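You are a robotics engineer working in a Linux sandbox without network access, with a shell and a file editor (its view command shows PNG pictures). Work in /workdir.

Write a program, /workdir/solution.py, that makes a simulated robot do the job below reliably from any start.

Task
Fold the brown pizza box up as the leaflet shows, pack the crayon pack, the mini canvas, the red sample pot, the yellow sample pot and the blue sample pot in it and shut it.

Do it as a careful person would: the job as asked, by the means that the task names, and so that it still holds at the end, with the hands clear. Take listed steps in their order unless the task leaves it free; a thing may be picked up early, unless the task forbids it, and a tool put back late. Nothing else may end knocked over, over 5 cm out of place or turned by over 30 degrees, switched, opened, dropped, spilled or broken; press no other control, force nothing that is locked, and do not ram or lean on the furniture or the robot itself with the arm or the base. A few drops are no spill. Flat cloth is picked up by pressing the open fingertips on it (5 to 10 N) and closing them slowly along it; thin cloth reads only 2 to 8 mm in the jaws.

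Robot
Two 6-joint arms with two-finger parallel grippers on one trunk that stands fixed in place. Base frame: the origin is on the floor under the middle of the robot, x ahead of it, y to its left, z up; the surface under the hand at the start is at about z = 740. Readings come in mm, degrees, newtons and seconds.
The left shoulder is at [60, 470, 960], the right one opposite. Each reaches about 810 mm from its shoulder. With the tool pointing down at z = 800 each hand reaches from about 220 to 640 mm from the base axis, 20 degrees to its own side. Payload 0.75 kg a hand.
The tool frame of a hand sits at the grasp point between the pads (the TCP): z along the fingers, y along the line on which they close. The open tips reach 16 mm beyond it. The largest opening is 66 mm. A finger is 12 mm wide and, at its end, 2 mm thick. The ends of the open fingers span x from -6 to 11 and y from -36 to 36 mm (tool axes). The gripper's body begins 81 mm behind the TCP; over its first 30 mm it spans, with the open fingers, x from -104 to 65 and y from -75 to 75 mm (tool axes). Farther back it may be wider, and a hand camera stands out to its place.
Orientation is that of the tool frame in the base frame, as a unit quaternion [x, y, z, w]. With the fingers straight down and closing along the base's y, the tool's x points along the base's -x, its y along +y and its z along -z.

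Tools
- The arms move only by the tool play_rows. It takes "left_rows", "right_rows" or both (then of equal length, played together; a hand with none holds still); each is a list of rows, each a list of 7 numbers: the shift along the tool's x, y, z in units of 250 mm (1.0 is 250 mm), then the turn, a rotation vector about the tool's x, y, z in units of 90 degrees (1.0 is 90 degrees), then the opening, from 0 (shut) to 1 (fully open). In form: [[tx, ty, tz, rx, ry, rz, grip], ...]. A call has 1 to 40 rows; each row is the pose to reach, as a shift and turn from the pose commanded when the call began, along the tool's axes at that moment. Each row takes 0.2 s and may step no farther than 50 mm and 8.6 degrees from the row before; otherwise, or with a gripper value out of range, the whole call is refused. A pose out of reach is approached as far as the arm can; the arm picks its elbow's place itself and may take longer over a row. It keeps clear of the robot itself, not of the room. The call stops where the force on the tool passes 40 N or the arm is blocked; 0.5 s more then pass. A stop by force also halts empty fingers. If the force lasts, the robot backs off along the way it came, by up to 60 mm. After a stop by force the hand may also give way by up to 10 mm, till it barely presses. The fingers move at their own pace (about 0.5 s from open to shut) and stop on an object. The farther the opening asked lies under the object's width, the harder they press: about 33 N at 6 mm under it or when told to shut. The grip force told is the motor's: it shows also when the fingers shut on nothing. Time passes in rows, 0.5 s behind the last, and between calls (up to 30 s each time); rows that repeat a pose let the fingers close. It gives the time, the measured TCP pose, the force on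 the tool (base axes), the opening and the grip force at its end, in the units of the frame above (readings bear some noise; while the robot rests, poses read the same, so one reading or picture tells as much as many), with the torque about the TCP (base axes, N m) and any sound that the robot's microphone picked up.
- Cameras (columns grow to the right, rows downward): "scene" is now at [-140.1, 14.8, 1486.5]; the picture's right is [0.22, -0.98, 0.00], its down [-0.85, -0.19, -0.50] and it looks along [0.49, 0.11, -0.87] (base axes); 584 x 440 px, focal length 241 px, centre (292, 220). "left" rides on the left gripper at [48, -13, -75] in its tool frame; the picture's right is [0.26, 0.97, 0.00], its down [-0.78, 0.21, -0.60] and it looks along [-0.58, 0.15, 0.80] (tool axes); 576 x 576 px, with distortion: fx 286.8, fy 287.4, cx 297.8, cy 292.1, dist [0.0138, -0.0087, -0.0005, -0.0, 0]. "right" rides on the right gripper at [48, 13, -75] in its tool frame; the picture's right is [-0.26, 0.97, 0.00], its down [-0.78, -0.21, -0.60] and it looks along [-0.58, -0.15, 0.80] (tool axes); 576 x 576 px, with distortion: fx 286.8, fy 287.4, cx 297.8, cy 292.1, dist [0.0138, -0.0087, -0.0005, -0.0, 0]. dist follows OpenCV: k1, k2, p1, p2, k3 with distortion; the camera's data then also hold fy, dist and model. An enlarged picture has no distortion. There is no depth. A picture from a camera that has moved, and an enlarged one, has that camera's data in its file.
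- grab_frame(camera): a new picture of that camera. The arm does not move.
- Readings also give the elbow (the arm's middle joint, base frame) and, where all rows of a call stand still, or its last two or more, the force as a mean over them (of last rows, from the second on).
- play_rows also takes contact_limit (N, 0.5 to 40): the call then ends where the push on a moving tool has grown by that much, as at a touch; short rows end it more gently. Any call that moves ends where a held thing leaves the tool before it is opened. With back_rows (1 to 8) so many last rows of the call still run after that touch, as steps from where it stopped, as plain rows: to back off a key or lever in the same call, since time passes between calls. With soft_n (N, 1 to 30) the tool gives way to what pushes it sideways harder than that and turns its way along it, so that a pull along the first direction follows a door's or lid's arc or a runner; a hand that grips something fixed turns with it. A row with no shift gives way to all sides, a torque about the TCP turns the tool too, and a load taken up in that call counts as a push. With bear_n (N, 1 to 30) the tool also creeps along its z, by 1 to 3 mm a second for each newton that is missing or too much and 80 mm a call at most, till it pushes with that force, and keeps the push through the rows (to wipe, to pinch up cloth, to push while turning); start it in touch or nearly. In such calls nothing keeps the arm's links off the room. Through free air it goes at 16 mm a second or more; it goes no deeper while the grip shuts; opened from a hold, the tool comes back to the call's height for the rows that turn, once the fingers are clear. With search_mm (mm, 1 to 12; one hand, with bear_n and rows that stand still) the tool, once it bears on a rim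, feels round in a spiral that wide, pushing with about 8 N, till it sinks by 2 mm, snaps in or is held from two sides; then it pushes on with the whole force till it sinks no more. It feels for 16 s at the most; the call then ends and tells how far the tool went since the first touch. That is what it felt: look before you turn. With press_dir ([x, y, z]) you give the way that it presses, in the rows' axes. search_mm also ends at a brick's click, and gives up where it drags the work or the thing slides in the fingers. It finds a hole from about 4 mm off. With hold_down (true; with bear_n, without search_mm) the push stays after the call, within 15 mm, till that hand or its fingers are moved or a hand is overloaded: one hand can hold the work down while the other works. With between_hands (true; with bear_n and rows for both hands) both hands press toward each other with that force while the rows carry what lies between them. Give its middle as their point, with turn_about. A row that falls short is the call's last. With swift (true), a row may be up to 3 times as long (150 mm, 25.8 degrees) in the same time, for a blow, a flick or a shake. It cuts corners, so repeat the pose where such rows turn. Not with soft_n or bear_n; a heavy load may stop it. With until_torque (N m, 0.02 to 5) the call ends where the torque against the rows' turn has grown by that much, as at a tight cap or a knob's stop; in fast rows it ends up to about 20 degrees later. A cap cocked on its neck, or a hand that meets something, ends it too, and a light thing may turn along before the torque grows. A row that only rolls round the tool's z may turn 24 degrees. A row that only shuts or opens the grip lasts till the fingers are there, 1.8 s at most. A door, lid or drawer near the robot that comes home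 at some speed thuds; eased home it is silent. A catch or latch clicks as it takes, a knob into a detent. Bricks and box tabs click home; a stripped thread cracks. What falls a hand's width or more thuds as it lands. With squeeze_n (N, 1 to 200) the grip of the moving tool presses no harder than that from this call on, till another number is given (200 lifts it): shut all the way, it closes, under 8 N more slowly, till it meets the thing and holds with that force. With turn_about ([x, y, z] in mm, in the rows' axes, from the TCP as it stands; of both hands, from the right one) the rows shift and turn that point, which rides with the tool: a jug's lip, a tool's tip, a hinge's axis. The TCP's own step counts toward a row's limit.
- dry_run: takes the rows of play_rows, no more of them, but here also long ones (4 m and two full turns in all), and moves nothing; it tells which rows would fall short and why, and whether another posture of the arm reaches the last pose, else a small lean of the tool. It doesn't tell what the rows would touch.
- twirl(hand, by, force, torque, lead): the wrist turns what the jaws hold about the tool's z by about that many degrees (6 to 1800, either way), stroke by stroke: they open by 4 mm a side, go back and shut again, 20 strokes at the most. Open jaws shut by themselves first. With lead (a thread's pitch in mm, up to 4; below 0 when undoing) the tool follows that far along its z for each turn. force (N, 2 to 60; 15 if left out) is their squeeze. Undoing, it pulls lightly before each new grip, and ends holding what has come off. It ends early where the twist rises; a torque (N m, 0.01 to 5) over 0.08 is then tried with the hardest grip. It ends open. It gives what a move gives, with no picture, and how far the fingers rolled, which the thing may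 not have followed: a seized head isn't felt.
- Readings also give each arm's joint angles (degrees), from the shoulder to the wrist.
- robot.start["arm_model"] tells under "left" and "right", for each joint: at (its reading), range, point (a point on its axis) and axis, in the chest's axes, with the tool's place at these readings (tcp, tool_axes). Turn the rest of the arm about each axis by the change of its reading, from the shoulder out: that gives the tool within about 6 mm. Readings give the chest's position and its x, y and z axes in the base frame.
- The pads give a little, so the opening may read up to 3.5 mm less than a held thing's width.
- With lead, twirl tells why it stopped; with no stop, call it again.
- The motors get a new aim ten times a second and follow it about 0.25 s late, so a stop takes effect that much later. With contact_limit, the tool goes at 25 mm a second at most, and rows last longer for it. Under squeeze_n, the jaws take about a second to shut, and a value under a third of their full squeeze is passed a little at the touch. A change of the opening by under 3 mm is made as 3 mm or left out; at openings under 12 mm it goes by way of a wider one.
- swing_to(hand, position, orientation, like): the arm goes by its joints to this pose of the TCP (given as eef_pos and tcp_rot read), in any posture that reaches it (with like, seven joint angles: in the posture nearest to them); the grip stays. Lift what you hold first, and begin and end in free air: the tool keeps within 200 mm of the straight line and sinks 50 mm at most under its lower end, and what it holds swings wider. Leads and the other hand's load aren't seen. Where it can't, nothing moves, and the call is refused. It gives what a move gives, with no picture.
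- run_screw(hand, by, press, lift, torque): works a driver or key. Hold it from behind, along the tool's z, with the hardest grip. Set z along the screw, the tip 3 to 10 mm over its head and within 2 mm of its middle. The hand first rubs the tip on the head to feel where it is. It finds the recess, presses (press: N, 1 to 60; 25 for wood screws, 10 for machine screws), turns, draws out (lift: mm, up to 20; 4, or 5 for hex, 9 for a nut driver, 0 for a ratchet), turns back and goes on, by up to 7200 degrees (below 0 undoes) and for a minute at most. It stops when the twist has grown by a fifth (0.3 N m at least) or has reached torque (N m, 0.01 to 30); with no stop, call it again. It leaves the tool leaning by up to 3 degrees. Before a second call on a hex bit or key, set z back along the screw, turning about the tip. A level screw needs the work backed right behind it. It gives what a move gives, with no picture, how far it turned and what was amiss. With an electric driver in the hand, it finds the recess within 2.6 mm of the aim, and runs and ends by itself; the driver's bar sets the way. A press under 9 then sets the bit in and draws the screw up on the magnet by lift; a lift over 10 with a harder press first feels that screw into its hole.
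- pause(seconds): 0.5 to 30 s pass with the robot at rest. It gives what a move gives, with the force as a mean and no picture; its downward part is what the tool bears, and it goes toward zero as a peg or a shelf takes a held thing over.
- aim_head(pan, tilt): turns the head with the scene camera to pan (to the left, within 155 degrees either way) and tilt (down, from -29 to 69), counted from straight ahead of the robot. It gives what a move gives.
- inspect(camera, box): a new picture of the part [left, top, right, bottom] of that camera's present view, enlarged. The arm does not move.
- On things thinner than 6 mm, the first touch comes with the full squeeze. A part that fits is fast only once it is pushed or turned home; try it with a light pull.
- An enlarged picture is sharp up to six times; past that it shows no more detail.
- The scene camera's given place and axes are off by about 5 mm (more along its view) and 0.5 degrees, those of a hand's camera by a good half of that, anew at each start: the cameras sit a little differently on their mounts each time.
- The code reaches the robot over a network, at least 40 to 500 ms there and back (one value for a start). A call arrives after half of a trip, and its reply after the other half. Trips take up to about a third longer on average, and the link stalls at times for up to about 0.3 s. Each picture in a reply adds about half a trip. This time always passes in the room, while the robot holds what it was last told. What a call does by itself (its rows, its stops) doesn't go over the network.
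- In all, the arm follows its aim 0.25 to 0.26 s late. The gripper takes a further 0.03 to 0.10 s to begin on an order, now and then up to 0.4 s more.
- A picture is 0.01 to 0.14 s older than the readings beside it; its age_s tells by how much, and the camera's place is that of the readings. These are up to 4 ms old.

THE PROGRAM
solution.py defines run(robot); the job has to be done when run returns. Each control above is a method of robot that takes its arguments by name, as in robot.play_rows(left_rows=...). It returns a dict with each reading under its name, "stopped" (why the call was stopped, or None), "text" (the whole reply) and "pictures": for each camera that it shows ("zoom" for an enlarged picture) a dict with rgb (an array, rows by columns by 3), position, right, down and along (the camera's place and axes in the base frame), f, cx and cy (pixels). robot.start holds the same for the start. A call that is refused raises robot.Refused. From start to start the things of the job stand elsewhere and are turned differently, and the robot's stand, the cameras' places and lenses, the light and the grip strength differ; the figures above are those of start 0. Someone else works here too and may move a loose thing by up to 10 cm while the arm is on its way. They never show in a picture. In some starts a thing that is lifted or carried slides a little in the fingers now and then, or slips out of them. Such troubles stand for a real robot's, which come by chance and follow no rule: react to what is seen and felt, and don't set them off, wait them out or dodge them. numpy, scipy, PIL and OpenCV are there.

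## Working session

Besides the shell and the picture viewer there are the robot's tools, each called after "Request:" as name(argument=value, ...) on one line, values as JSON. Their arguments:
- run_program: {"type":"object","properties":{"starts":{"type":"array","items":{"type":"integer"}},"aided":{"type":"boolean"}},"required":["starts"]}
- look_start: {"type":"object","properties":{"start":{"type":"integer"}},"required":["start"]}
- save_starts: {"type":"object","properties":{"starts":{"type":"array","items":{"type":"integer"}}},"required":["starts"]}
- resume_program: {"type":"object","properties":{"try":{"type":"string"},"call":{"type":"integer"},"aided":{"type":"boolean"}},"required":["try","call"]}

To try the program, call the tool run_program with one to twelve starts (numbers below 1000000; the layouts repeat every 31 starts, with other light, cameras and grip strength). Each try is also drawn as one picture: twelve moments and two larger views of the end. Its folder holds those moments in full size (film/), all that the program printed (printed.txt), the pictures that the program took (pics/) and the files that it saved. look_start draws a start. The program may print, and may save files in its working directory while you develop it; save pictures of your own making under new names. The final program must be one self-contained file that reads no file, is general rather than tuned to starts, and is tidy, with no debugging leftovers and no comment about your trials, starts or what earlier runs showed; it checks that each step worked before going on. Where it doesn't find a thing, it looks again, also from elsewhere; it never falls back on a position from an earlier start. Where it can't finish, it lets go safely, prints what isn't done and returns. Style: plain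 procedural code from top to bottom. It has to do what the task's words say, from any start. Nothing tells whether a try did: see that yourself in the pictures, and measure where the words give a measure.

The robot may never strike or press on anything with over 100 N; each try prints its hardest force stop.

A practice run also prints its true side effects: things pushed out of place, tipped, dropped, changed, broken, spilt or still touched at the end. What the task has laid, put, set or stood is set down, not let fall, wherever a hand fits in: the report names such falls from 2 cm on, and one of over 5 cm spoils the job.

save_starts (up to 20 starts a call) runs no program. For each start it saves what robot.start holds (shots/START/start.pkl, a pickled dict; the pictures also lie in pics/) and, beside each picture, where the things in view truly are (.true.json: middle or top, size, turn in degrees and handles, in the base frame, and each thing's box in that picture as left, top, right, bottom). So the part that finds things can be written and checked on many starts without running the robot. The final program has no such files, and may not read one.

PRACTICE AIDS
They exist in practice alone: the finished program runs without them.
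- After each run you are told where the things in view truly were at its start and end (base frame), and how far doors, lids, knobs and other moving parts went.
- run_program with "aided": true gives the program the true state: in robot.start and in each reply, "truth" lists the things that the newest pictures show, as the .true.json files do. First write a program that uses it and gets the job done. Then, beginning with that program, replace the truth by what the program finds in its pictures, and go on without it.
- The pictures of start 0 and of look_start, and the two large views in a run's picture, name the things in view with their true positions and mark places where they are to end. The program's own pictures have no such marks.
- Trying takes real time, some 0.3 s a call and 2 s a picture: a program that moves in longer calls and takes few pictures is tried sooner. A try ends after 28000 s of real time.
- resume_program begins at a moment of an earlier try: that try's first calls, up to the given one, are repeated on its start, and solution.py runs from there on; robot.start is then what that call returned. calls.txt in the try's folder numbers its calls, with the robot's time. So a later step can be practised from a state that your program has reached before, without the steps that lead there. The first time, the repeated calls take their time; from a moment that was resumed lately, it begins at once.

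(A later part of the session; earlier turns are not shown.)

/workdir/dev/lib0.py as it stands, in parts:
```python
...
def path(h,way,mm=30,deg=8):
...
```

Request:
run_program(starts=[200,201,202,205,206,207,208,209,210,212,213,214])

```text
start 200: the program ran to its end; ended at 1542 s after 640 calls; force stops 1, the hardest at 41 N; side effects: none; picture: runs/100_start200/film.png
truly, at the start (base frame, mm): brown pizza box middle [400.0, 37.0, 741.0], turned 28.0 degrees; crayon pack middle [456.0, -271.0, 748.0], turned -80.0 degrees; brown pizza box inside top [400.0, 39.0, 742.0], turned 28.0 degrees; mini canvas middle [311.0, -304.0, 748.0], turned -123.0 degrees; red sample pot middle [675.0, -299.0, 749.0], turned -125.0 degrees; yellow sample pot middle [592.0, -170.0, 749.0], turned 163.0 degrees; blue sample pot middle [393.0, -346.0, 749.0], turned 19.0 degrees; brown pizza box left side middle [296.0, -17.0, 741.0], turned to 0.0 degrees (shut 90.0, open 0.0); brown pizza box left back ear middle [241.0, 89.0, 741.0], turned to 0.0 degrees (shut 90.0, open 0.0); brown pizza box left front ear middle [353.0, -124.0, 741.0], turned to -0.0 degrees (shut 90.0, open 0.0); brown pizza box back wall middle [344.0, 144.0, 741.0], turned to -0.0 degrees (shut 90.0, open 0.0); brown pizza box front wall middle [456.0, -69.0, 741.0], turned to -0.0 degrees (shut 90.0, open 0.0); brown pizza box wall top middle [469.0, -95.0, 741.0], turned to -0.0 degrees (shut 90.0, open 0.0); brown pizza box left lid wing middle [192.0, 201.0, 741.0], turned to 0.0 degrees (shut 90.0, open 0.0); brown pizza box inner wall middle [482.0, -119.0, 741.0], turned to -0.0 degrees (shut 90.0, open 0.0); brown pizza box right side middle [504.0, 92.0, 741.0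], turned to 0.0 degrees (shut 90.0, open 0.0)
truly, at the end (base frame, mm): brown pizza box wall top middle [374.0, -148.0, 793.0], turned to 91.2 degrees (shut 90.0, open 0.0); brown pizza box front wall middle [374.0, -150.0, 767.0], turned to 89.5 degrees (shut 90.0, open 0.0); brown pizza box inner wall middle [375.0, -145.0, 767.0], turned to 88.1 degrees (shut 90.0, open 0.0); brown pizza box lid flap middle [375.0, -142.0, 765.0], turned to 87.4 degrees (shut 90.0, open 0.0)
truly, parts that move: brown pizza box left side turns from 90 (shut) to 0 (open) degrees: 0 at the start, 0 to 150.7 on the way, 89.6 at the end; brown pizza box left back ear turns from 90 (shut) to 0 (open) degrees: 0 at the start, -29.5 to 154.8 on the way, 90 at the end; brown pizza box left front ear turns from 90 (shut) to 0 (open) degrees: -0 at the start, -29.6 to 154.5 on the way, 89.6 at the end; brown pizza box back wall turns from 90 (shut) to 0 (open) degrees: -0 at the start, -0.2 to 90.5 on the way, 89.2 at the end; brown pizza box front wall turns from 90 (shut) to 0 (open) degrees: -0 at the start, -0 to 90.6 on the way, 89.5 at the end; brown pizza box wall top turns from 90 (shut) to 0 (open) degrees: -0 at the start, -0.1 to 102.1 on the way, 91.2 at the end; brown pizza box left lid wing turns from 90 (shut) to 0 (open) degrees: 0 at the start, 0 to 161.8 on the way, 89.8 at the end; brown pizza box inner wall turns from 90 (shut) to 0 (open) degrees: -0 at the start, -0 to 94 on the way, 88.1 at the end
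The box is folded, packed and shut.

start 201: the program ran to its end; ended at 1392 s after 618 calls; force stops 1, the hardest at 40 N; side effects: none; picture: runs/100_start201/film.png
truly, at the start (base frame, mm): brown pizza box middle [365.0, 156.0, 741.0], turned 22.0 degrees; crayon pack middle [576.0, -143.0, 748.0], turned 129.0 degrees; brown pizza box inside top [364.0, 157.0, 742.0], turned 22.0 degrees; mini canvas middle [443.0, -193.0, 748.0], turned 126.0 degrees; red sample pot middle [389.0, -282.0, 749.0], turned -45.0 degrees; yellow sample pot middle [623.0, -242.0, 749.0], turned 155.0 degrees; blue sample pot middle [326.0, -141.0, 749.0], turned -154.0 degrees; brown pizza box front wall middle [410.0, 44.0, 741.0], turned to -0.0 degrees (shut 90.0, open 0.0); brown pizza box left front ear middle [302.0, -1.0, 741.0], turned to -0.0 degrees (shut 90.0, open 0.0); brown pizza box wall top middle [421.0, 17.0, 741.0], turned to -0.0 degrees (shut 90.0, open 0.0); brown pizza box inner wall middle [432.0, -8.0, 741.0], turned to -0.0 degrees (shut 90.0, open 0.0); brown pizza box left side middle [256.0, 111.0, 741.0], turned to 0.0 degrees (shut 90.0, open 0.0); brown pizza box right front ear middle [519.0, 87.0, 741.0], turned to -0.0 degrees (shut 90.0, open 0.0); brown pizza box right side middle [473.0, 200.0, 741.0], turned to -0.0 degrees (shut 90.0, open 0.0); brown pizza box back wall middle [319.0, 267.0, 741.0], turned to -0.0 degrees (shut 90.0, open 0.0); brown pizza box left back ear middle [211.0, 223.0, 741.0], turned to 0.0 degrees (shut 90.0, open 0.0)
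truly, at the end (base frame, mm): brown pizza box middle [382.0, -55.0, 741.0], turned 0.0 degrees; brown pizza box wall top middle [381.0, -148.0, 793.0], turned to 90.3 degrees (shut 90.0, open 0.0); brown pizza box left front ear middle [319.0, -148.0, 767.0], turned to 89.6 degrees (shut 90.0, open 0.0); brown pizza box front wall middle [381.0, -150.0, 767.0], turned to 89.5 degrees (shut 90.0, open 0.0); brown pizza box inner wall middle [381.0, -145.0, 767.0], turned to 88.9 degrees (shut 90.0, open 0.0); brown pizza box lid flap middle [381.0, -142.0, 765.0], turned to 87.8 degrees (shut 90.0, open 0.0)
truly, parts that move: brown pizza box front wall turns from 90 (shut) to 0 (open) degrees: -0 at the start, -0 to 90.6 on the way, 89.5 at the end; brown pizza box left front ear turns from 90 (shut) to 0 (open) degrees: -0 at the start, -27.7 to 155 on the way, 89.6 at the end; brown pizza box wall top turns from 90 (shut) to 0 (open) degrees: -0 at the start, -0 to 102.2 on the way, 90.3 at the end; brown pizza box inner wall turns from 90 (shut) to 0 (open) degrees: -0 at the start, -0.1 to 105.3 on the way, 88.9 at the end; brown pizza box left side turns from 90 (shut) to 0 (open) degrees: 0 at the start, 0 to 150.2 on the way, 89.2 at the end; brown pizza box right front ear turns from 90 (shut) to 0 (open) degrees: -0 at the start, -31.3 to 154.6 on the way, 89.6 at the end; brown pizza box right side turns from 90 (shut) to 0 (open) degrees: -0 at the start, -0 to 151.2 on the way, 89.2 at the end; brown pizza box back wall turns from 90 (shut) to 0 (open) degrees: -0 at the start, -0.2 to 90.5 on the way, 89.6 at the end
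The box is folded, packed and shut.

start 202: the program ran to its end; ended at 1642 s after 758 calls; force stops 9, the hardest at 50 N; side effects: none; picture: runs/100_start202/film.png
truly, at the start (base frame, mm): brown pizza box middle [284.0, 23.0, 741.0], turned -3.0 degrees; crayon pack middle [385.0, -260.0, 748.0], turned 129.0 degrees; brown pizza box inside top [284.0, 24.0, 742.0], turned -3.0 degrees; mini canvas middle [271.0, -312.0, 748.0], turned 114.0 degrees; red sample pot middle [657.0, -239.0, 749.0], turned 88.0 degrees; yellow sample pot middle [476.0, -219.0, 749.0], turned -150.0 degrees; blue sample pot middle [556.0, -282.0, 749.0], turned 95.0 degrees; brown pizza box front wall middle [278.0, -98.0, 741.0], turned to -0.0 degrees (shut 90.0, open 0.0); brown pizza box wall top middle [277.0, -126.0, 741.0], turned to -0.0 degrees (shut 90.0, open 0.0); brown pizza box right side middle [401.0, 17.0, 741.0], turned to 0.0 degrees (shut 90.0, open 0.0); brown pizza box left side middle [167.0, 28.0, 741.0], turned to 0.0 degrees (shut 90.0, open 0.0); brown pizza box right front ear middle [395.0, -104.0, 741.0], turned to -0.0 degrees (shut 90.0, open 0.0); brown pizza box inner wall middle [275.0, -154.0, 741.0], turned to -0.0 degrees (shut 90.0, open 0.0); brown pizza box back wall middle [290.0, 143.0, 741.0], turned to -0.0 degrees (shut 90.0, open 0.0); brown pizza box right back ear middle [406.0, 137.0, 741.0], turned to 0.0 degrees (shut 90.0, open 0.0); brown pizza box left back ear middle [173.0, 148.0, 741.0], turned to 0.0 degrees (shut 90.0, open 0.0)
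truly, at the end (base frame, mm): brown pizza box wall top middle [372.0, -148.0, 793.0], turned to 90.7 degrees (shut 90.0, open 0.0); brown pizza box front wall middle [372.0, -150.0, 767.0], turned to 89.5 degrees (shut 90.0, open 0.0); brown pizza box inner wall middle [372.0, -145.0, 767.0], turned to 88.6 degrees (shut 90.0, open 0.0); brown pizza box lid flap middle [372.0, -141.0, 765.0], turned to 85.7 degrees (shut 90.0, open 0.0)
truly, parts that move: brown pizza box front wall turns from 90 (shut) to 0 (open) degrees: -0 at the start, -0 to 90.7 on the way, 89.5 at the end; brown pizza box wall top turns from 90 (shut) to 0 (open) degrees: -0 at the start, -0.1 to 102.1 on the way, 90.7 at the end; brown pizza box right side turns from 90 (shut) to 0 (open) degrees: 0 at the start, 0 to 149.8 on the way, 89.5 at the end; brown pizza box left side turns from 90 (shut) to 0 (open) degrees: 0 at the start, 0 to 150.4 on the way, 89.6 at the end; brown pizza box right front ear turns from 90 (shut) to 0 (open) degrees: -0 at the start, -27.7 to 155.2 on the way, 89.6 at the end; brown pizza box inner wall turns from 90 (shut) to 0 (open) degrees: -0 at the start, -0.1 to 106.7 on the way, 88.6 at the end; brown pizza box back wall turns from 90 (shut) to 0 (open) degrees: -0 at the start, -0.5 to 90.5 on the way, 87.8 at the end; brown pizza box right back ear turns from 90 (shut) to 0 (open) degrees: 0 at the start, -27.7 to 156.2 on the way, 89.5 at the end
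The box is folded, packed and shut.

start 205: the program ran to its end; ended at 1176 s after 558 calls; force stops 0; side effects: none; picture: runs/100_start205/film.png
truly, at the start (base frame, mm): brown pizza box middle [321.0, 91.0, 741.0], turned -13.0 degrees; crayon pack middle [429.0, -205.0, 748.0], turned 36.0 degrees; brown pizza box inside top [321.0, 92.0, 742.0], turned -13.0 degrees; mini canvas middle [284.0, -198.0, 748.0], turned -8.0 degrees; red sample pot middle [507.0, -67.0, 749.0], turned -71.0 degrees; yellow sample pot middle [570.0, -182.0, 749.0], turned -76.0 degrees; blue sample pot middle [658.0, -230.0, 749.0], turned -147.0 degrees; brown pizza box right side middle [435.0, 64.0, 741.0], turned to 0.0 degrees (shut 90.0, open 0.0); brown pizza box front wall middle [293.0, -27.0, 741.0], turned to -0.0 degrees (shut 90.0, open 0.0); brown pizza box right front ear middle [407.0, -54.0, 741.0], turned to -0.0 degrees (shut 90.0, open 0.0); brown pizza box wall top middle [287.0, -54.0, 741.0], turned to -0.0 degrees (shut 90.0, open 0.0); brown pizza box back wall middle [348.0, 208.0, 741.0], turned to -0.0 degrees (shut 90.0, open 0.0); brown pizza box left side middle [207.0, 118.0, 741.0], turned to -0.0 degrees (shut 90.0, open 0.0); brown pizza box right back ear middle [462.0, 181.0, 741.0], turned to 0.0 degrees (shut 90.0, open 0.0); brown pizza box inner wall middle [280.0, -82.0, 741.0], turned to -0.0 degrees (shut 90.0, open 0.0); brown pizza box left back ear middle [234.0, 234.0, 741.0], turned to 0.0 degrees (shut 90.0, open 0.0)
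truly, at the end (base frame, mm): brown pizza box middle [378.0, -55.0, 741.0], turned -8.0 degrees; brown pizza box wall top middle [365.0, -147.0, 793.0], turned to 89.8 degrees (shut 90.0, open 0.0); brown pizza box front wall middle [364.0, -149.0, 767.0], turned to 89.5 degrees (shut 90.0, open 0.0); brown pizza box left front ear middle [303.0, -138.0, 767.0], turned to 89.6 degrees (shut 90.0, open 0.0); brown pizza box inner wall middle [365.0, -144.0, 767.0], turned to 89.4 degrees (shut 90.0, open 0.0); brown pizza box lid flap middle [365.0, -141.0, 765.0], turned to 87.2 degrees (shut 90.0, open 0.0)
truly, parts that move: brown pizza box right side turns from 90 (shut) to 0 (open) degrees: 0 at the start, 0 to 149.3 on the way, 89.2 at the end; brown pizza box front wall turns from 90 (shut) to 0 (open) degrees: -0 at the start, -0 to 91.2 on the way, 89.5 at the end; brown pizza box right front ear turns from 90 (shut) to 0 (open) degrees: -0 at the start, -27.6 to 155.1 on the way, 89.6 at the end; brown pizza box wall top turns from 90 (shut) to 0 (open) degrees: -0 at the start, -0 to 102 on the way, 89.8 at the end; brown pizza box back wall turns from 90 (shut) to 0 (open) degrees: -0 at the start, -0.2 to 90.5 on the way, 89 at the end; brown pizza box left side turns from 90 (shut) to 0 (open) degrees: -0 at the start, -0 to 150.2 on the way, 89.2 at the end; brown pizza box right back ear turns from 90 (shut) to 0 (open) degrees: 0 at the start, -27.6 to 155.6 on the way, 89.5 at the end; brown pizza box inner wall turns from 90 (shut) to 0 (open) degrees: -0 at the start, -0 to 107.5 on the way, 89.4 at the end
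The box is folded, packed and shut.

start 206: the program ran to its end; ended at 1228 s after 520 calls; force stops 0; side effects: none; picture: runs/100_start206/film.png
truly, at the start (base frame, mm): brown pizza box middle [379.0, 99.0, 741.0], turned 3.0 degrees; crayon pack middle [495.0, -158.0, 748.0], turned -48.0 degrees; brown pizza box inside top [379.0, 100.0, 742.0], turned 3.0 degrees; mini canvas middle [267.0, -225.0, 748.0], turned 13.0 degrees; red sample pot middle [440.0, -249.0, 749.0], turned -122.0 degrees; yellow sample pot middle [625.0, -149.0, 749.0], turned 153.0 degrees; blue sample pot middle [363.0, -271.0, 749.0], turned -87.0 degrees; brown pizza box front wall middle [385.0, -21.0, 741.0], turned to -0.0 degrees (shut 90.0, open 0.0); brown pizza box wall top middle [387.0, -50.0, 741.0], turned to -0.0 degrees (shut 90.0, open 0.0); brown pizza box left front ear middle [269.0, -28.0, 741.0], turned to -0.0 degrees (shut 90.0, open 0.0); brown pizza box left side middle [262.0, 93.0, 741.0], turned to 0.0 degrees (shut 90.0, open 0.0); brown pizza box inner wall middle [388.0, -78.0, 741.0], turned to -0.0 degrees (shut 90.0, open 0.0); brown pizza box right front ear middle [502.0, -16.0, 741.0], turned to -0.0 degrees (shut 90.0, open 0.0); brown pizza box right side middle [496.0, 105.0, 741.0], turned to 0.0 degrees (shut 90.0, open 0.0); brown pizza box back wall middle [373.0, 220.0, 741.0], turned to -0.0 degrees (shut 90.0, open 0.0); brown pizza box left back ear middle [256.0, 213.0, 741.0], turned to 0.0 degrees (shut 90.0, open 0.0)
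truly, at the end (base frame, mm): brown pizza box middle [385.0, -51.0, 741.0], turned -4.0 degrees; brown pizza box wall top middle [378.0, -143.0, 793.0], turned to 89.4 degrees (shut 90.0, open 0.0); brown pizza box left front ear middle [317.0, -138.0, 767.0], turned to 89.6 degrees (shut 90.0, open 0.0); brown pizza box front wall middle [378.0, -145.0, 767.0], turned to 89.5 degrees (shut 90.0, open 0.0); brown pizza box inner wall middle [379.0, -140.0, 767.0], turned to 89.8 degrees (shut 90.0, open 0.0); brown pizza box lid flap middle [379.0, -137.0, 765.0], turned to 87.6 degrees (shut 90.0, open 0.0)
truly, parts that move: brown pizza box front wall turns from 90 (shut) to 0 (open) degrees: -0 at the start, -0 to 90.7 on the way, 89.5 at the end; brown pizza box wall top turns from 90 (shut) to 0 (open) degrees: -0 at the start, -0 to 99 on the way, 89.4 at the end; brown pizza box left front ear turns from 90 (shut) to 0 (open) degrees: -0 at the start, -29.8 to 155.8 on the way, 89.6 at the end; brown pizza box left side turns from 90 (shut) to 0 (open) degrees: 0 at the start, 0 to 150.7 on the way, 89.6 at the end; brown pizza box inner wall turns from 90 (shut) to 0 (open) degrees: -0 at the start, -0 to 106.3 on the way, 89.8 at the end; brown pizza box right front ear turns from 90 (shut) to 0 (open) degrees: -0 at the start, -27.7 to 157.2 on the way, 89.6 at the end; brown pizza box right side turns from 90 (shut) to 0 (open) degrees: 0 at the start, 0 to 150.1 on the way, 89.3 at the end; brown pizza box back wall turns from 90 (shut) to 0 (open) degrees: -0 at the start, -0.2 to 90.5 on the way, 89.4 at the end
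The box is folded, packed and shut.

start 207: the program ran to its end; ended at 1157 s after 539 calls; force stops 0; side effects: none; picture: runs/100_start207/film.png
truly, at the start (base frame, mm): brown pizza box middle [325.0, 166.0, 741.0], turned 11.0 degrees; crayon pack middle [363.0, -188.0, 748.0], turned -96.0 degrees; brown pizza box inside top [325.0, 167.0, 742.0], turned 11.0 degrees; mini canvas middle [321.0, -265.0, 748.0], turned 81.0 degrees; red sample pot middle [607.0, -229.0, 749.0], turned 149.0 degrees; yellow sample pot middle [429.0, -93.0, 749.0], turned 33.0 degrees; blue sample pot middle [542.0, -282.0, 749.0], turned -101.0 degrees; brown pizza box left front ear middle [235.0, 24.0, 741.0], turned to -0.0 degrees (shut 90.0, open 0.0); brown pizza box front wall middle [349.0, 48.0, 741.0], turned to -0.0 degrees (shut 90.0, open 0.0); brown pizza box wall top middle [355.0, 20.0, 741.0], turned to -0.0 degrees (shut 90.0, open 0.0); brown pizza box inner wall middle [360.0, -7.0, 741.0], turned to -0.0 degrees (shut 90.0, open 0.0); brown pizza box left side middle [211.0, 143.0, 741.0], turned to 0.0 degrees (shut 90.0, open 0.0); brown pizza box right front ear middle [464.0, 70.0, 741.0], turned to -0.0 degrees (shut 90.0, open 0.0); brown pizza box right side middle [440.0, 189.0, 741.0], turned to -0.0 degrees (shut 90.0, open 0.0); brown pizza box left back ear middle [187.0, 261.0, 741.0], turned to 0.0 degrees (shut 90.0, open 0.0); brown pizza box back wall middle [302.0, 285.0, 741.0], turned to -0.0 degrees (shut 90.0, open 0.0)
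truly, at the end (base frame, mm): brown pizza box middle [370.0, -45.0, 741.0], turned -4.0 degrees; brown pizza box wall top middle [364.0, -137.0, 793.0], turned to 90.1 degrees (shut 90.0, open 0.0); brown pizza box left front ear middle [302.0, -133.0, 767.0], turned to 89.6 degrees (shut 90.0, open 0.0); brown pizza box front wall middle [364.0, -139.0, 767.0], turned to 89.5 degrees (shut 90.0, open 0.0); brown pizza box inner wall middle [364.0, -134.0, 767.0], turned to 89.1 degrees (shut 90.0, open 0.0); brown pizza box lid flap middle [364.0, -132.0, 765.0], turned to 88.0 degrees (shut 90.0, open 0.0)
truly, parts that move: brown pizza box left front ear turns from 90 (shut) to 0 (open) degrees: -0 at the start, -28.1 to 154.7 on the way, 89.6 at the end; brown pizza box front wall turns from 90 (shut) to 0 (open) degrees: -0 at the start, -0 to 90.6 on the way, 89.5 at the end; brown pizza box wall top turns from 90 (shut) to 0 (open) degrees: -0 at the start, -0 to 102.1 on the way, 90.1 at the end; brown pizza box inner wall turns from 90 (shut) to 0 (open) degrees: -0 at the start, -0 to 107.3 on the way, 89.1 at the end; brown pizza box left side turns from 90 (shut) to 0 (open) degrees: 0 at the start, 0 to 150.3 on the way, 89.2 at the end; brown pizza box right front ear turns from 90 (shut) to 0 (open) degrees: -0 at the start, -27.7 to 155.3 on the way, 89.6 at the end; brown pizza box right side turns from 90 (shut) to 0 (open) degrees: -0 at the start, -0 to 149.5 on the way, 89.3 at the end; brown pizza box left back ear turns from 90 (shut) to 0 (open) degrees: 0 at the start, -28 to 155.4 on the way, 89.6 at the end
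The box is folded, packed and shut.

start 208: the program ran to its end; ended at 1445 s after 581 calls; force stops 0; side effects: none; picture: runs/100_start208/film.png
truly, at the start (base frame, mm): brown pizza box middle [452.0, 217.0, 741.0], turned 6.0 degrees; crayon pack middle [419.0, -119.0, 748.0], turned -104.0 degrees; brown pizza box inside top [451.0, 218.0, 742.0], turned 6.0 degrees; mini canvas middle [299.0, -10.0, 748.0], turned 132.0 degrees; red sample pot middle [677.0, -129.0, 749.0], turned 146.0 degrees; yellow sample pot middle [452.0, -37.0, 749.0], turned -119.0 degrees; blue sample pot middle [580.0, -63.0, 749.0], turned 107.0 degrees; brown pizza box left front ear middle [348.0, 84.0, 741.0], turned to -0.0 degrees (shut 90.0, open 0.0); brown pizza box left side middle [335.0, 205.0, 741.0], turned to 0.0 degrees (shut 90.0, open 0.0); brown pizza box inner wall middle [470.0, 41.0, 741.0], turned to -0.0 degrees (shut 90.0, open 0.0); brown pizza box wall top middle [467.0, 68.0, 741.0], turned to -0.0 degrees (shut 90.0, open 0.0); brown pizza box front wall middle [464.0, 97.0, 741.0], turned to -0.0 degrees (shut 90.0, open 0.0); brown pizza box left back ear middle [323.0, 324.0, 741.0], turned to 0.0 degrees (shut 90.0, open 0.0); brown pizza box back wall middle [439.0, 337.0, 741.0], turned to -0.0 degrees (shut 90.0, open 0.0); brown pizza box right side middle [568.0, 229.0, 741.0], turned to 0.0 degrees (shut 90.0, open 0.0); brown pizza box right front ear middle [580.0, 108.0, 741.0], turned to -0.0 degrees (shut 90.0, open 0.0)
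truly, at the end (base frame, mm): brown pizza box middle [347.0, -38.0, 741.0], turned -11.0 degrees; crayon pack middle [315.0, -68.0, 750.0], turned -101.0 degrees; brown pizza box inside top [348.0, -36.0, 742.0], turned -11.0 degrees; mini canvas middle [321.0, 5.0, 750.0], turned -101.0 degrees; red sample pot middle [389.0, -89.0, 751.0], turned 85.0 degrees; yellow sample pot middle [402.0, -40.0, 751.0], turned -166.0 degrees; blue sample pot middle [385.0, 5.0, 751.0], turned 61.0 degrees; brown pizza box wall top middle [330.0, -129.0, 793.0], turned to 90.8 degrees (shut 90.0, open 0.0); brown pizza box front wall middle [330.0, -131.0, 767.0], turned to 89.5 degrees (shut 90.0, open 0.0); brown pizza box inner wall middle [331.0, -126.0, 767.0], turned to 88.4 degrees (shut 90.0, open 0.0); brown pizza box lid flap middle [332.0, -122.0, 765.0], turned to 85.8 degrees (shut 90.0, open 0.0)
truly, parts that move: brown pizza box left front ear turns from 90 (shut) to 0 (open) degrees: -0 at the start, -27.7 to 156.9 on the way, 89.6 at the end; brown pizza box left side turns from 90 (shut) to 0 (open) degrees: 0 at the start, 0 to 149.8 on the way, 89.6 at the end; brown pizza box inner wall turns from 90 (shut) to 0 (open) degrees: -0 at the start, -0 to 105.7 on the way, 88.4 at the end; brown pizza box wall top turns from 90 (shut) to 0 (open) degrees: -0 at the start, -0.1 to 102.1 on the way, 90.8 at the end; brown pizza box front wall turns from 90 (shut) to 0 (open) degrees: -0 at the start, -0.1 to 90.6 on the way, 89.5 at the end; brown pizza box left back ear turns from 90 (shut) to 0 (open) degrees: 0 at the start, -27.7 to 155.1 on the way, 89.5 at the end; brown pizza box back wall turns from 90 (shut) to 0 (open) degrees: -0 at the start, -0.2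 to 90.5 on the way, 87.8 at the end; brown pizza box right side turns from 90 (shut) to 0 (open) degrees: 0 at the start, 0 to 150.3 on the way, 89.5 at the end
The box is folded, packed and shut.

start 209: the program ran to its end; ended at 1156 s after 557 calls; force stops 0; side effects: none; picture: runs/100_start209/film.png
truly, at the start (base frame, mm): brown pizza box middle [364.0, 104.0, 741.0], turned 12.0 degrees; crayon pack middle [409.0, -161.0, 748.0], turned -143.0 degrees; brown pizza box inside top [363.0, 105.0, 742.0], turned 12.0 degrees; mini canvas middle [256.0, -200.0, 748.0], turned -39.0 degrees; red sample pot middle [263.0, -102.0, 749.0], turned -107.0 degrees; yellow sample pot middle [370.0, -251.0, 749.0], turned -82.0 degrees; blue sample pot middle [559.0, -223.0, 749.0], turned 169.0 degrees; brown pizza box left side middle [249.0, 79.0, 741.0], turned to 0.0 degrees (shut 90.0, open 0.0); brown pizza box left front ear middle [275.0, -39.0, 741.0], turned to -0.0 degrees (shut 90.0, open 0.0); brown pizza box front wall middle [389.0, -14.0, 741.0], turned to -0.0 degrees (shut 90.0, open 0.0); brown pizza box wall top middle [395.0, -42.0, 741.0], turned to -0.0 degrees (shut 90.0, open 0.0); brown pizza box inner wall middle [401.0, -69.0, 741.0], turned to -0.0 degrees (shut 90.0, open 0.0); brown pizza box left back ear middle [224.0, 197.0, 741.0], turned to 0.0 degrees (shut 90.0, open 0.0); brown pizza box back wall middle [338.0, 222.0, 741.0], turned to -0.0 degrees (shut 90.0, open 0.0); brown pizza box right side middle [478.0, 128.0, 741.0], turned to 0.0 degrees (shut 90.0, open 0.0); brown pizza box right front ear middle [503.0, 9.0, 741.0], turned to -0.0 degrees (shut 90.0, open 0.0)
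truly, at the end (base frame, mm): brown pizza box middle [388.0, -52.0, 741.0], turned -4.0 degrees; brown pizza box wall top middle [381.0, -145.0, 793.0], turned to 90.1 degrees (shut 90.0, open 0.0); brown pizza box left front ear middle [319.0, -140.0, 767.0], turned to 89.6 degrees (shut 90.0, open 0.0); brown pizza box front wall middle [381.0, -147.0, 767.0], turned to 89.5 degrees (shut 90.0, open 0.0); brown pizza box inner wall middle [381.0, -142.0, 767.0], turned to 89.1 degrees (shut 90.0, open 0.0); brown pizza box lid flap middle [381.0, -139.0, 765.0], turned to 86.8 degrees (shut 90.0, open 0.0)
truly, parts that move: brown pizza box left side turns from 90 (shut) to 0 (open) degrees: 0 at the start, 0 to 150 on the way, 89.3 at the end; brown pizza box left front ear turns from 90 (shut) to 0 (open) degrees: -0 at the start, -27.7 to 154.3 on the way, 89.6 at the end; brown pizza box front wall turns from 90 (shut) to 0 (open) degrees: -0 at the start, -0 to 90.7 on the way, 89.5 at the end; brown pizza box wall top turns from 90 (shut) to 0 (open) degrees: -0 at the start, -0 to 102.4 on the way, 90.1 at the end; brown pizza box inner wall turns from 90 (shut) to 0 (open) degrees: -0 at the start, -0 to 105.6 on the way, 89.1 at the end; brown pizza box left back ear turns from 90 (shut) to 0 (open) degrees: 0 at the start, -27.7 to 154.4 on the way, 89.5 at the end; brown pizza box back wall turns from 90 (shut) to 0 (open) degrees: -0 at the start, -0.2 to 90.5 on the way, 88.7 at the end; brown pizza box right side turns from 90 (shut) to 0 (open) degrees: 0 at the start, 0 to 150.1 on the way, 89.2 at the end
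The box is folded, packed and shut.

start 210: the program ran to its end; ended at 1469 s after 601 calls; force stops 0; side effects: none; picture: runs/100_start210/film.png
truly, at the start (base frame, mm): brown pizza box middle [284.0, 141.0, 741.0], turned 2.0 degrees; crayon pack middle [439.0, -124.0, 748.0], turned -84.0 degrees; brown pizza box inside top [284.0, 142.0, 742.0], turned 2.0 degrees; mini canvas middle [318.0, -190.0, 748.0], turned -83.0 degrees; red sample pot middle [614.0, -145.0, 749.0], turned -70.0 degrees; yellow sample pot middle [547.0, -119.0, 749.0], turned 97.0 degrees; blue sample pot middle [464.0, -226.0, 749.0], turned -73.0 degrees; brown pizza box front wall middle [288.0, 21.0, 741.0], turned to -0.0 degrees (shut 90.0, open 0.0); brown pizza box wall top middle [289.0, -8.0, 741.0], turned to -0.0 degrees (shut 90.0, open 0.0); brown pizza box inner wall middle [289.0, -36.0, 741.0], turned to -0.0 degrees (shut 90.0, open 0.0); brown pizza box left side middle [167.0, 137.0, 741.0], turned to 0.0 degrees (shut 90.0, open 0.0); brown pizza box left front ear middle [171.0, 16.0, 741.0], turned to -0.0 degrees (shut 90.0, open 0.0); brown pizza box right side middle [401.0, 145.0, 741.0], turned to 0.0 degrees (shut 90.0, open 0.0); brown pizza box right front ear middle [404.0, 24.0, 741.0], turned to -0.0 degrees (shut 90.0, open 0.0); brown pizza box back wall middle [280.0, 262.0, 741.0], turned to -0.0 degrees (shut 90.0, open 0.0); brown pizza box left back ear middle [163.0, 257.0, 741.0], turned to 0.0 degrees (shut 90.0, open 0.0)
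truly, at the end (base frame, mm): brown pizza box wall top middle [357.0, -141.0, 793.0], turned to 89.9 degrees (shut 90.0, open 0.0); brown pizza box front wall middle [357.0, -144.0, 767.0], turned to 89.5 degrees (shut 90.0, open 0.0); brown pizza box inner wall middle [357.0, -138.0, 767.0], turned to 89.3 degrees (shut 90.0, open 0.0); brown pizza box lid flap middle [357.0, -135.0, 765.0], turned to 86.5 degrees (shut 90.0, open 0.0)
truly, parts that move: brown pizza box front wall turns from 90 (shut) to 0 (open) degrees: -0 at the start, -0 to 91.1 on the way, 89.5 at the end; brown pizza box wall top turns from 90 (shut) to 0 (open) degrees: -0 at the start, -0 to 102.5 on the way, 89.9 at the end; brown pizza box inner wall turns from 90 (shut) to 0 (open) degrees: -0 at the start, -0 to 108.2 on the way, 89.3 at the end; brown pizza box left side turns from 90 (shut) to 0 (open) degrees: 0 at the start, 0 to 148.7 on the way, 89.3 at the end; brown pizza box left front ear turns from 90 (shut) to 0 (open) degrees: -0 at the start, -26.8 to 154.6 on the way, 89.6 at the end; brown pizza box right side turns from 90 (shut) to 0 (open) degrees: 0 at the start, 0 to 148.1 on the way, 89.4 at the end; brown pizza box right front ear turns from 90 (shut) to 0 (open) degrees: -0 at the start, -24.3 to 156.9 on the way, 89.6 at the end; brown pizza box back wall turns from 90 (shut) to 0 (open) degrees: -0 at the start, -0.2 to 90.5 on the way, 88.4 at the end
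The box is folded, packed and shut.

start 212: the program ran to its end; ended at 1268 s after 569 calls; force stops 0; side effects: none; picture: runs/100_start212/film.png
truly, at the start (base frame, mm): brown pizza box middle [348.0, 162.0, 741.0], turned 38.0 degrees; crayon pack middle [413.0, -126.0, 748.0], turned 84.0 degrees; brown pizza box inside top [348.0, 163.0, 742.0], turned 38.0 degrees; mini canvas middle [274.0, -97.0, 748.0], turned -5.0 degrees; red sample pot middle [530.0, -178.0, 749.0], turned 47.0 degrees; yellow sample pot middle [598.0, -131.0, 749.0], turned 87.0 degrees; blue sample pot middle [302.0, -182.0, 749.0], turned -37.0 degrees; brown pizza box left side middle [256.0, 90.0, 741.0], turned to 0.0 degrees (shut 90.0, open 0.0); brown pizza box left front ear middle [331.0, -5.0, 741.0], turned to -0.0 degrees (shut 90.0, open 0.0); brown pizza box left back ear middle [182.0, 185.0, 741.0], turned to 0.0 degrees (shut 90.0, open 0.0); brown pizza box front wall middle [423.0, 67.0, 741.0], turned to -0.0 degrees (shut 90.0, open 0.0); brown pizza box inner wall middle [458.0, 23.0, 741.0], turned to -0.0 degrees (shut 90.0, open 0.0); brown pizza box back wall middle [274.0, 257.0, 741.0], turned to -0.0 degrees (shut 90.0, open 0.0); brown pizza box wall top middle [440.0, 45.0, 741.0], turned to -0.0 degrees (shut 90.0, open 0.0); brown pizza box right side middle [441.0, 234.0, 741.0], turned to -0.0 degrees (shut 90.0, open 0.0); brown pizza box right front ear middle [515.0, 139.0, 741.0], turned to -0.0 degrees (shut 90.0, open 0.0)
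truly, at the end (base frame, mm): brown pizza box middle [390.0, -51.0, 741.0], turned 0.0 degrees; crayon pack middle [365.0, -83.0, 750.0], turned 90.0 degrees; brown pizza box inside top [390.0, -50.0, 742.0], turned 0.0 degrees; mini canvas middle [355.0, -15.0, 750.0], turned -91.0 degrees; blue sample pot middle [420.0, -2.0, 751.0], turned -68.0 degrees; brown pizza box wall top middle [390.0, -144.0, 793.0], turned to 89.7 degrees (shut 90.0, open 0.0); brown pizza box left front ear middle [328.0, -144.0, 767.0], turned to 89.6 degrees (shut 90.0, open 0.0); brown pizza box front wall middle [390.0, -146.0, 767.0], turned to 89.5 degrees (shut 90.0, open 0.0); brown pizza box inner wall middle [390.0, -141.0, 767.0], turned to 89.5 degrees (shut 90.0, open 0.0); brown pizza box lid flap middle [390.0, -138.0, 765.0], turned to 85.8 degrees (shut 90.0, open 0.0)
truly, parts that move: brown pizza box left side turns from 90 (shut) to 0 (open) degrees: 0 at the start, 0 to 150.9 on the way, 89.7 at the end; brown pizza box left front ear turns from 90 (shut) to 0 (open) degrees: -0 at the start, -31 to 154.9 on the way, 89.6 at the end; brown pizza box left back ear turns from 90 (shut) to 0 (open) degrees: 0 at the start, -30.9 to 157.4 on the way, 89.6 at the end; brown pizza box front wall turns from 90 (shut) to 0 (open) degrees: -0 at the start, -0 to 90.5 on the way, 89.5 at the end; brown pizza box inner wall turns from 90 (shut) to 0 (open) degrees: -0 at the start, -0 to 105.8 on the way, 89.5 at the end; brown pizza box back wall turns from 90 (shut) to 0 (open) degrees: -0 at the start, -0.2 to 90.5 on the way, 87.8 at the end; brown pizza box wall top turns from 90 (shut) to 0 (open) degrees: -0 at the start, -0 to 102 on the way, 89.7 at the end; brown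 pizza box right side turns from 90 (shut) to 0 (open) degrees: -0 at the start, -0 to 154.2 on the way, 89.8 at the end
The box is folded, packed and shut.

start 213: the program ran to its end; ended at 1170 s after 537 calls; force stops 0; side effects: none; picture: runs/100_start213/film.png
truly, at the start (base frame, mm): brown pizza box middle [459.0, 16.0, 741.0], turned -6.0 degrees; crayon pack middle [445.0, -230.0, 748.0], turned -94.0 degrees; brown pizza box inside top [459.0, 17.0, 742.0], turned -6.0 degrees; mini canvas middle [327.0, -268.0, 748.0], turned 136.0 degrees; red sample pot middle [621.0, -233.0, 749.0], turned -36.0 degrees; yellow sample pot middle [544.0, -238.0, 749.0], turned -92.0 degrees; blue sample pot middle [303.0, -187.0, 749.0], turned 172.0 degrees; brown pizza box left side middle [343.0, 28.0, 741.0], turned to 0.0 degrees (shut 90.0, open 0.0); brown pizza box left front ear middle [331.0, -93.0, 741.0], turned to -0.0 degrees (shut 90.0, open 0.0); brown pizza box front wall middle [447.0, -104.0, 741.0], turned to -0.0 degrees (shut 90.0, open 0.0); brown pizza box left back ear middle [355.0, 147.0, 741.0], turned to 0.0 degrees (shut 90.0, open 0.0); brown pizza box wall top middle [444.0, -132.0, 741.0], turned to -0.0 degrees (shut 90.0, open 0.0); brown pizza box back wall middle [471.0, 136.0, 741.0], turned to -0.0 degrees (shut 90.0, open 0.0); brown pizza box inner wall middle [442.0, -160.0, 741.0], turned to -0.0 degrees (shut 90.0, open 0.0); brown pizza box right side middle [576.0, 4.0, 741.0], turned to 0.0 degrees (shut 90.0, open 0.0); brown pizza box right front ear middle [563.0, -116.0, 741.0], turned to -0.0 degrees (shut 90.0, open 0.0)
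truly, at the end (base frame, mm): brown pizza box wall top middle [388.0, -145.0, 793.0], turned to 90.0 degrees (shut 90.0, open 0.0); brown pizza box front wall middle [388.0, -147.0, 767.0], turned to 89.5 degrees (shut 90.0, open 0.0); brown pizza box inner wall middle [388.0, -142.0, 767.0], turned to 89.2 degrees (shut 90.0, open 0.0); brown pizza box lid flap middle [389.0, -139.0, 765.0], turned to 87.2 degrees (shut 90.0, open 0.0)
truly, parts that move: brown pizza box left side turns from 90 (shut) to 0 (open) degrees: 0 at the start, 0 to 151.5 on the way, 89.2 at the end; brown pizza box left front ear turns from 90 (shut) to 0 (open) degrees: -0 at the start, -33.7 to 155.1 on the way, 89.6 at the end; brown pizza box front wall turns from 90 (shut) to 0 (open) degrees: -0 at the start, -0 to 90.6 on the way, 89.5 at the end; brown pizza box left back ear turns from 90 (shut) to 0 (open) degrees: 0 at the start, -33.7 to 154 on the way, 89.5 at the end; brown pizza box wall top turns from 90 (shut) to 0 (open) degrees: -0 at the start, -0 to 102.5 on the way, 90 at the end; brown pizza box back wall turns from 90 (shut) to 0 (open) degrees: -0 at the start, -0.2 to 90.5 on the way, 89 at the end; brown pizza box inner wall turns from 90 (shut) to 0 (open) degrees: -0 at the start, -0 to 107.2 on the way, 89.2 at the end; brown pizza box right side turns from 90 (shut) to 0 (open) degrees: 0 at the start, 0 to 150.1 on the way, 89.3 at the end
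The box is folded, packed and shut.

start 214: the program ran to its end; ended at 1845 s after 720 calls; force stops 0; side effects: none; picture: runs/100_start214/film.png
truly, at the start (base frame, mm): brown pizza box middle [434.0, 345.0, 741.0], turned 17.0 degrees; crayon pack middle [485.0, 62.0, 748.0], turned -17.0 degrees; brown pizza box inside top [434.0, 346.0, 742.0], turned 17.0 degrees; mini canvas middle [357.0, 37.0, 748.0], turned -98.0 degrees; red sample pot middle [308.0, 128.0, 749.0], turned -136.0 degrees; yellow sample pot middle [637.0, 148.0, 749.0], turned 134.0 degrees; blue sample pot middle [445.0, -34.0, 749.0], turned -5.0 degrees; brown pizza box back wall middle [399.0, 461.0, 741.0], turned to -0.0 degrees (shut 90.0, open 0.0); brown pizza box left side middle [322.0, 311.0, 741.0], turned to 0.0 degrees (shut 90.0, open 0.0); brown pizza box right side middle [546.0, 379.0, 741.0], turned to 0.0 degrees (shut 90.0, open 0.0); brown pizza box left back ear middle [288.0, 426.0, 741.0], turned to 0.0 degrees (shut 90.0, open 0.0); brown pizza box right back ear middle [511.0, 493.0, 741.0], turned to 0.0 degrees (shut 90.0, open 0.0); brown pizza box front wall middle [469.0, 229.0, 741.0], turned to -0.0 degrees (shut 90.0, open 0.0); brown pizza box wall top middle [477.0, 202.0, 741.0], turned to -0.0 degrees (shut 90.0, open 0.0); box leaflet middle [702.0, 409.0, 873.0], turned -90.0 degrees; brown pizza box left front ear middle [357.0, 195.0, 741.0], turned to -0.0 degrees (shut 90.0, open 0.0)
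truly, at the end (base frame, mm): brown pizza box middle [305.0, 23.0, 741.0], turned -8.0 degrees; crayon pack middle [278.0, -6.0, 750.0], turned 82.0 degrees; brown pizza box inside top [306.0, 24.0, 742.0], turned -8.0 degrees; mini canvas middle [277.0, 65.0, 750.0], turned -99.0 degrees; red sample pot middle [353.0, -25.0, 751.0], turned -105.0 degrees; yellow sample pot middle [361.0, 23.0, 751.0], turned 118.0 degrees; blue sample pot middle [342.0, 68.0, 751.0], turned -96.0 degrees; brown pizza box wall top middle [293.0, -69.0, 793.0], turned to 91.0 degrees (shut 90.0, open 0.0); brown pizza box front wall middle [292.0, -71.0, 767.0], turned to 89.5 degrees (shut 90.0, open 0.0); brown pizza box inner wall middle [293.0, -66.0, 767.0], turned to 88.2 degrees (shut 90.0, open 0.0); brown pizza box lid flap middle [293.0, -63.0, 765.0], turned to 86.8 degrees (shut 90.0, open 0.0)
truly, parts that move: brown pizza box back wall turns from 90 (shut) to 0 (open) degrees: -0 at the start, -0.2 to 90.5 on the way, 88.7 at the end; brown pizza box left side turns from 90 (shut) to 0 (open) degrees: 0 at the start, 0 to 151.2 on the way, 89.7 at the end; brown pizza box right side turns from 90 (shut) to 0 (open) degrees: 0 at the start, 0 to 149.6 on the way, 89.3 at the end; brown pizza box left back ear turns from 90 (shut) to 0 (open) degrees: 0 at the start, -32.6 to 157.1 on the way, 89.9 at the end; brown pizza box right back ear turns from 90 (shut) to 0 (open) degrees: 0 at the start, -27.7 to 156.2 on the way, 89.5 at the end; brown pizza box front wall turns from 90 (shut) to 0 (open) degrees: -0 at the start, -0.1 to 90.9 on the way, 89.5 at the end; brown pizza box wall top turns from 90 (shut) to 0 (open) degrees: -0 at the start, -0.1 to 102.6 on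 the way, 91 at the end; brown pizza box left front ear turns from 90 (shut) to 0 (open) degrees: -0 at the start, -32.7 to 153.9 on the way, 89.6 at the end
The box is folded, packed and shut.
```

View /workdir/runs/100_start202/film.png

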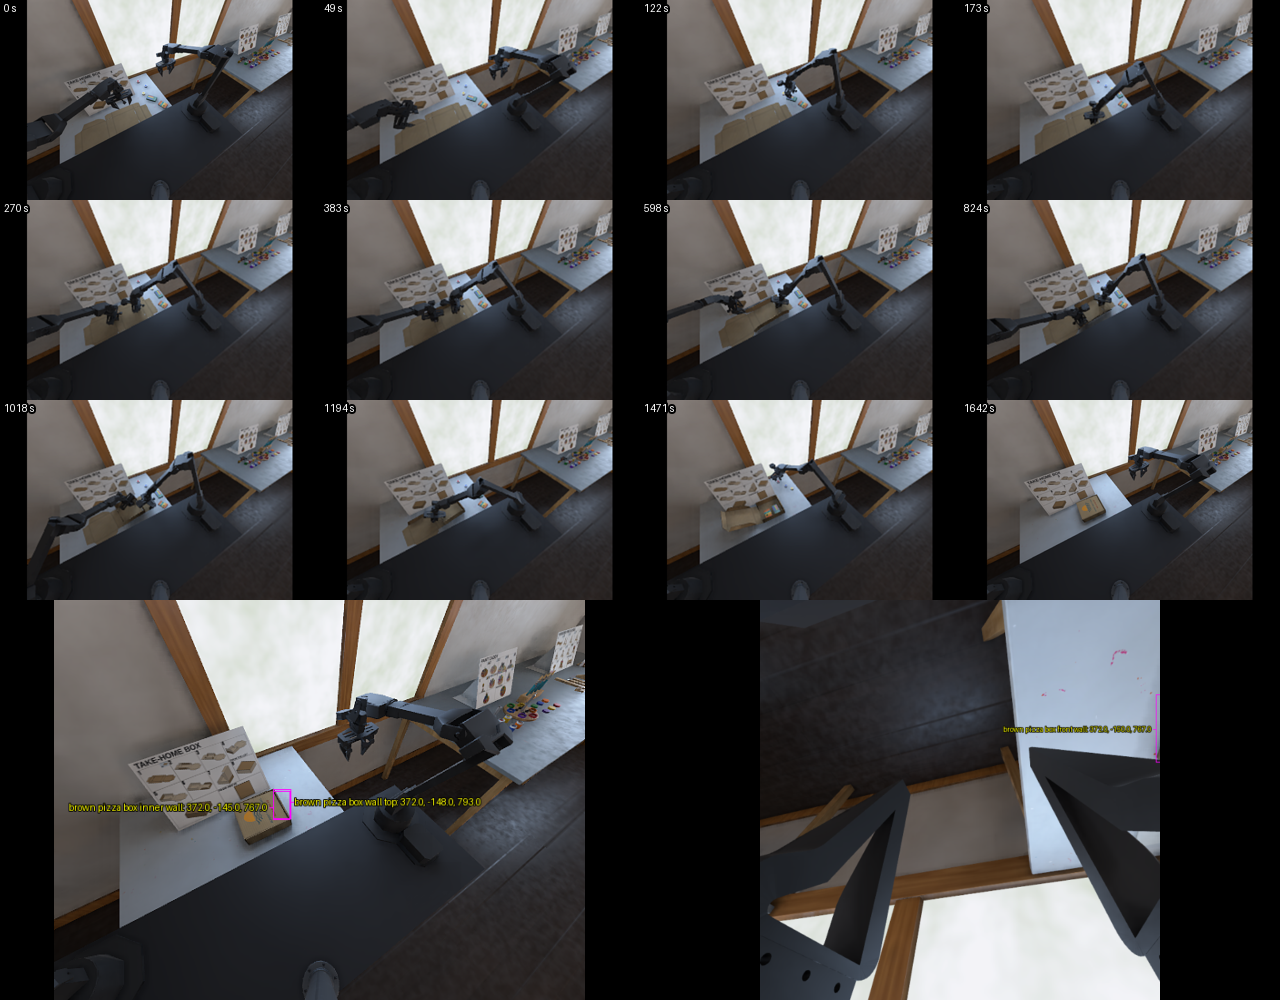

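```bash
cd /workdir; ls runs/100_start202 runs/100_start202/film; ls runs/100_start202/pics | tail -30; grep -n -i "stop\|force" runs/100_start202/calls.txt | head -20; head -5 runs/100_start202/calls.txt
```

```text
runs/100_start202:
calls.txt
film
film.png
pics
printed.txt
solution.py

runs/100_start202/film:
00_0s.png
01_49s.png
02_122s.png
03_173s.png
04_270s.png
05_383s.png
06_598s.png
07_824s.png
08_1018s.png
09_1194s.png
10_1471s.png
11_1642s.png
749_zoom.json
749_zoom.png
750_zoom.json
750_zoom.png
753_right.json
753_right.png
764_right.json
764_right.png
765_zoom.json
765_zoom.png
766_zoom.json
766_zoom.png
767_zoom.json
767_zoom.png
770_right.json
770_right.png
783_right.json
783_right.png
784_zoom.json
784_zoom.png
786_zoom.json
786_zoom.png
797_zoom.json
797_zoom.png
801_zoom.json
801_zoom.png
813_zoom.json
813_zoom.png
814_right.json
814_right.png
1 2.5 s swing_to
2 3.7 s swing_to
3 3.8 s grab_frame
4 7.6 s inspect
5 8.5 s inspect
```

```bash
cd /workdir; cat > sheet.py <<'EOF'
import sys, glob, os, re, numpy as np
from PIL import Image, ImageDraw
run = sys.argv[1]; folders = sorted(glob.glob(f'runs/{run}_start*'))
if len(sys.argv) > 2: folders = folders[int(sys.argv[2]):int(sys.argv[3])]
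W, H = 330, 248; cols = 2
sheet = Image.new('RGB', (cols * (2 * W + H), (len(folders) + cols - 1) // cols * H))
for k, f in enumerate(folders):
    num = lambda p: int(os.path.basename(p).split('_')[0])
    z = sorted(glob.glob(f + '/pics/*_zoom.png'), key=num); r = sorted(glob.glob(f + '/pics/*_right.png'), key=num)
    x0, y0 = k % cols * (2 * W + H), k // cols * H
    sheet.paste(Image.open(z[-4]).convert('RGB').resize((W, H)), (x0, y0))
    sheet.paste(Image.open(z[-1]).convert('RGB').resize((W, H)), (x0 + W, y0))
    sheet.paste(Image.open(r[-1]).convert('RGB').resize((H, H)), (x0 + 2 * W, y0))
    ImageDraw.Draw(sheet).text((x0 + 4, y0 + 4), f[-3:], fill='yellow')
sheet.save('pics/sheet.png')
EOF
python3 sheet.py 100
```

```text
(no output)
```

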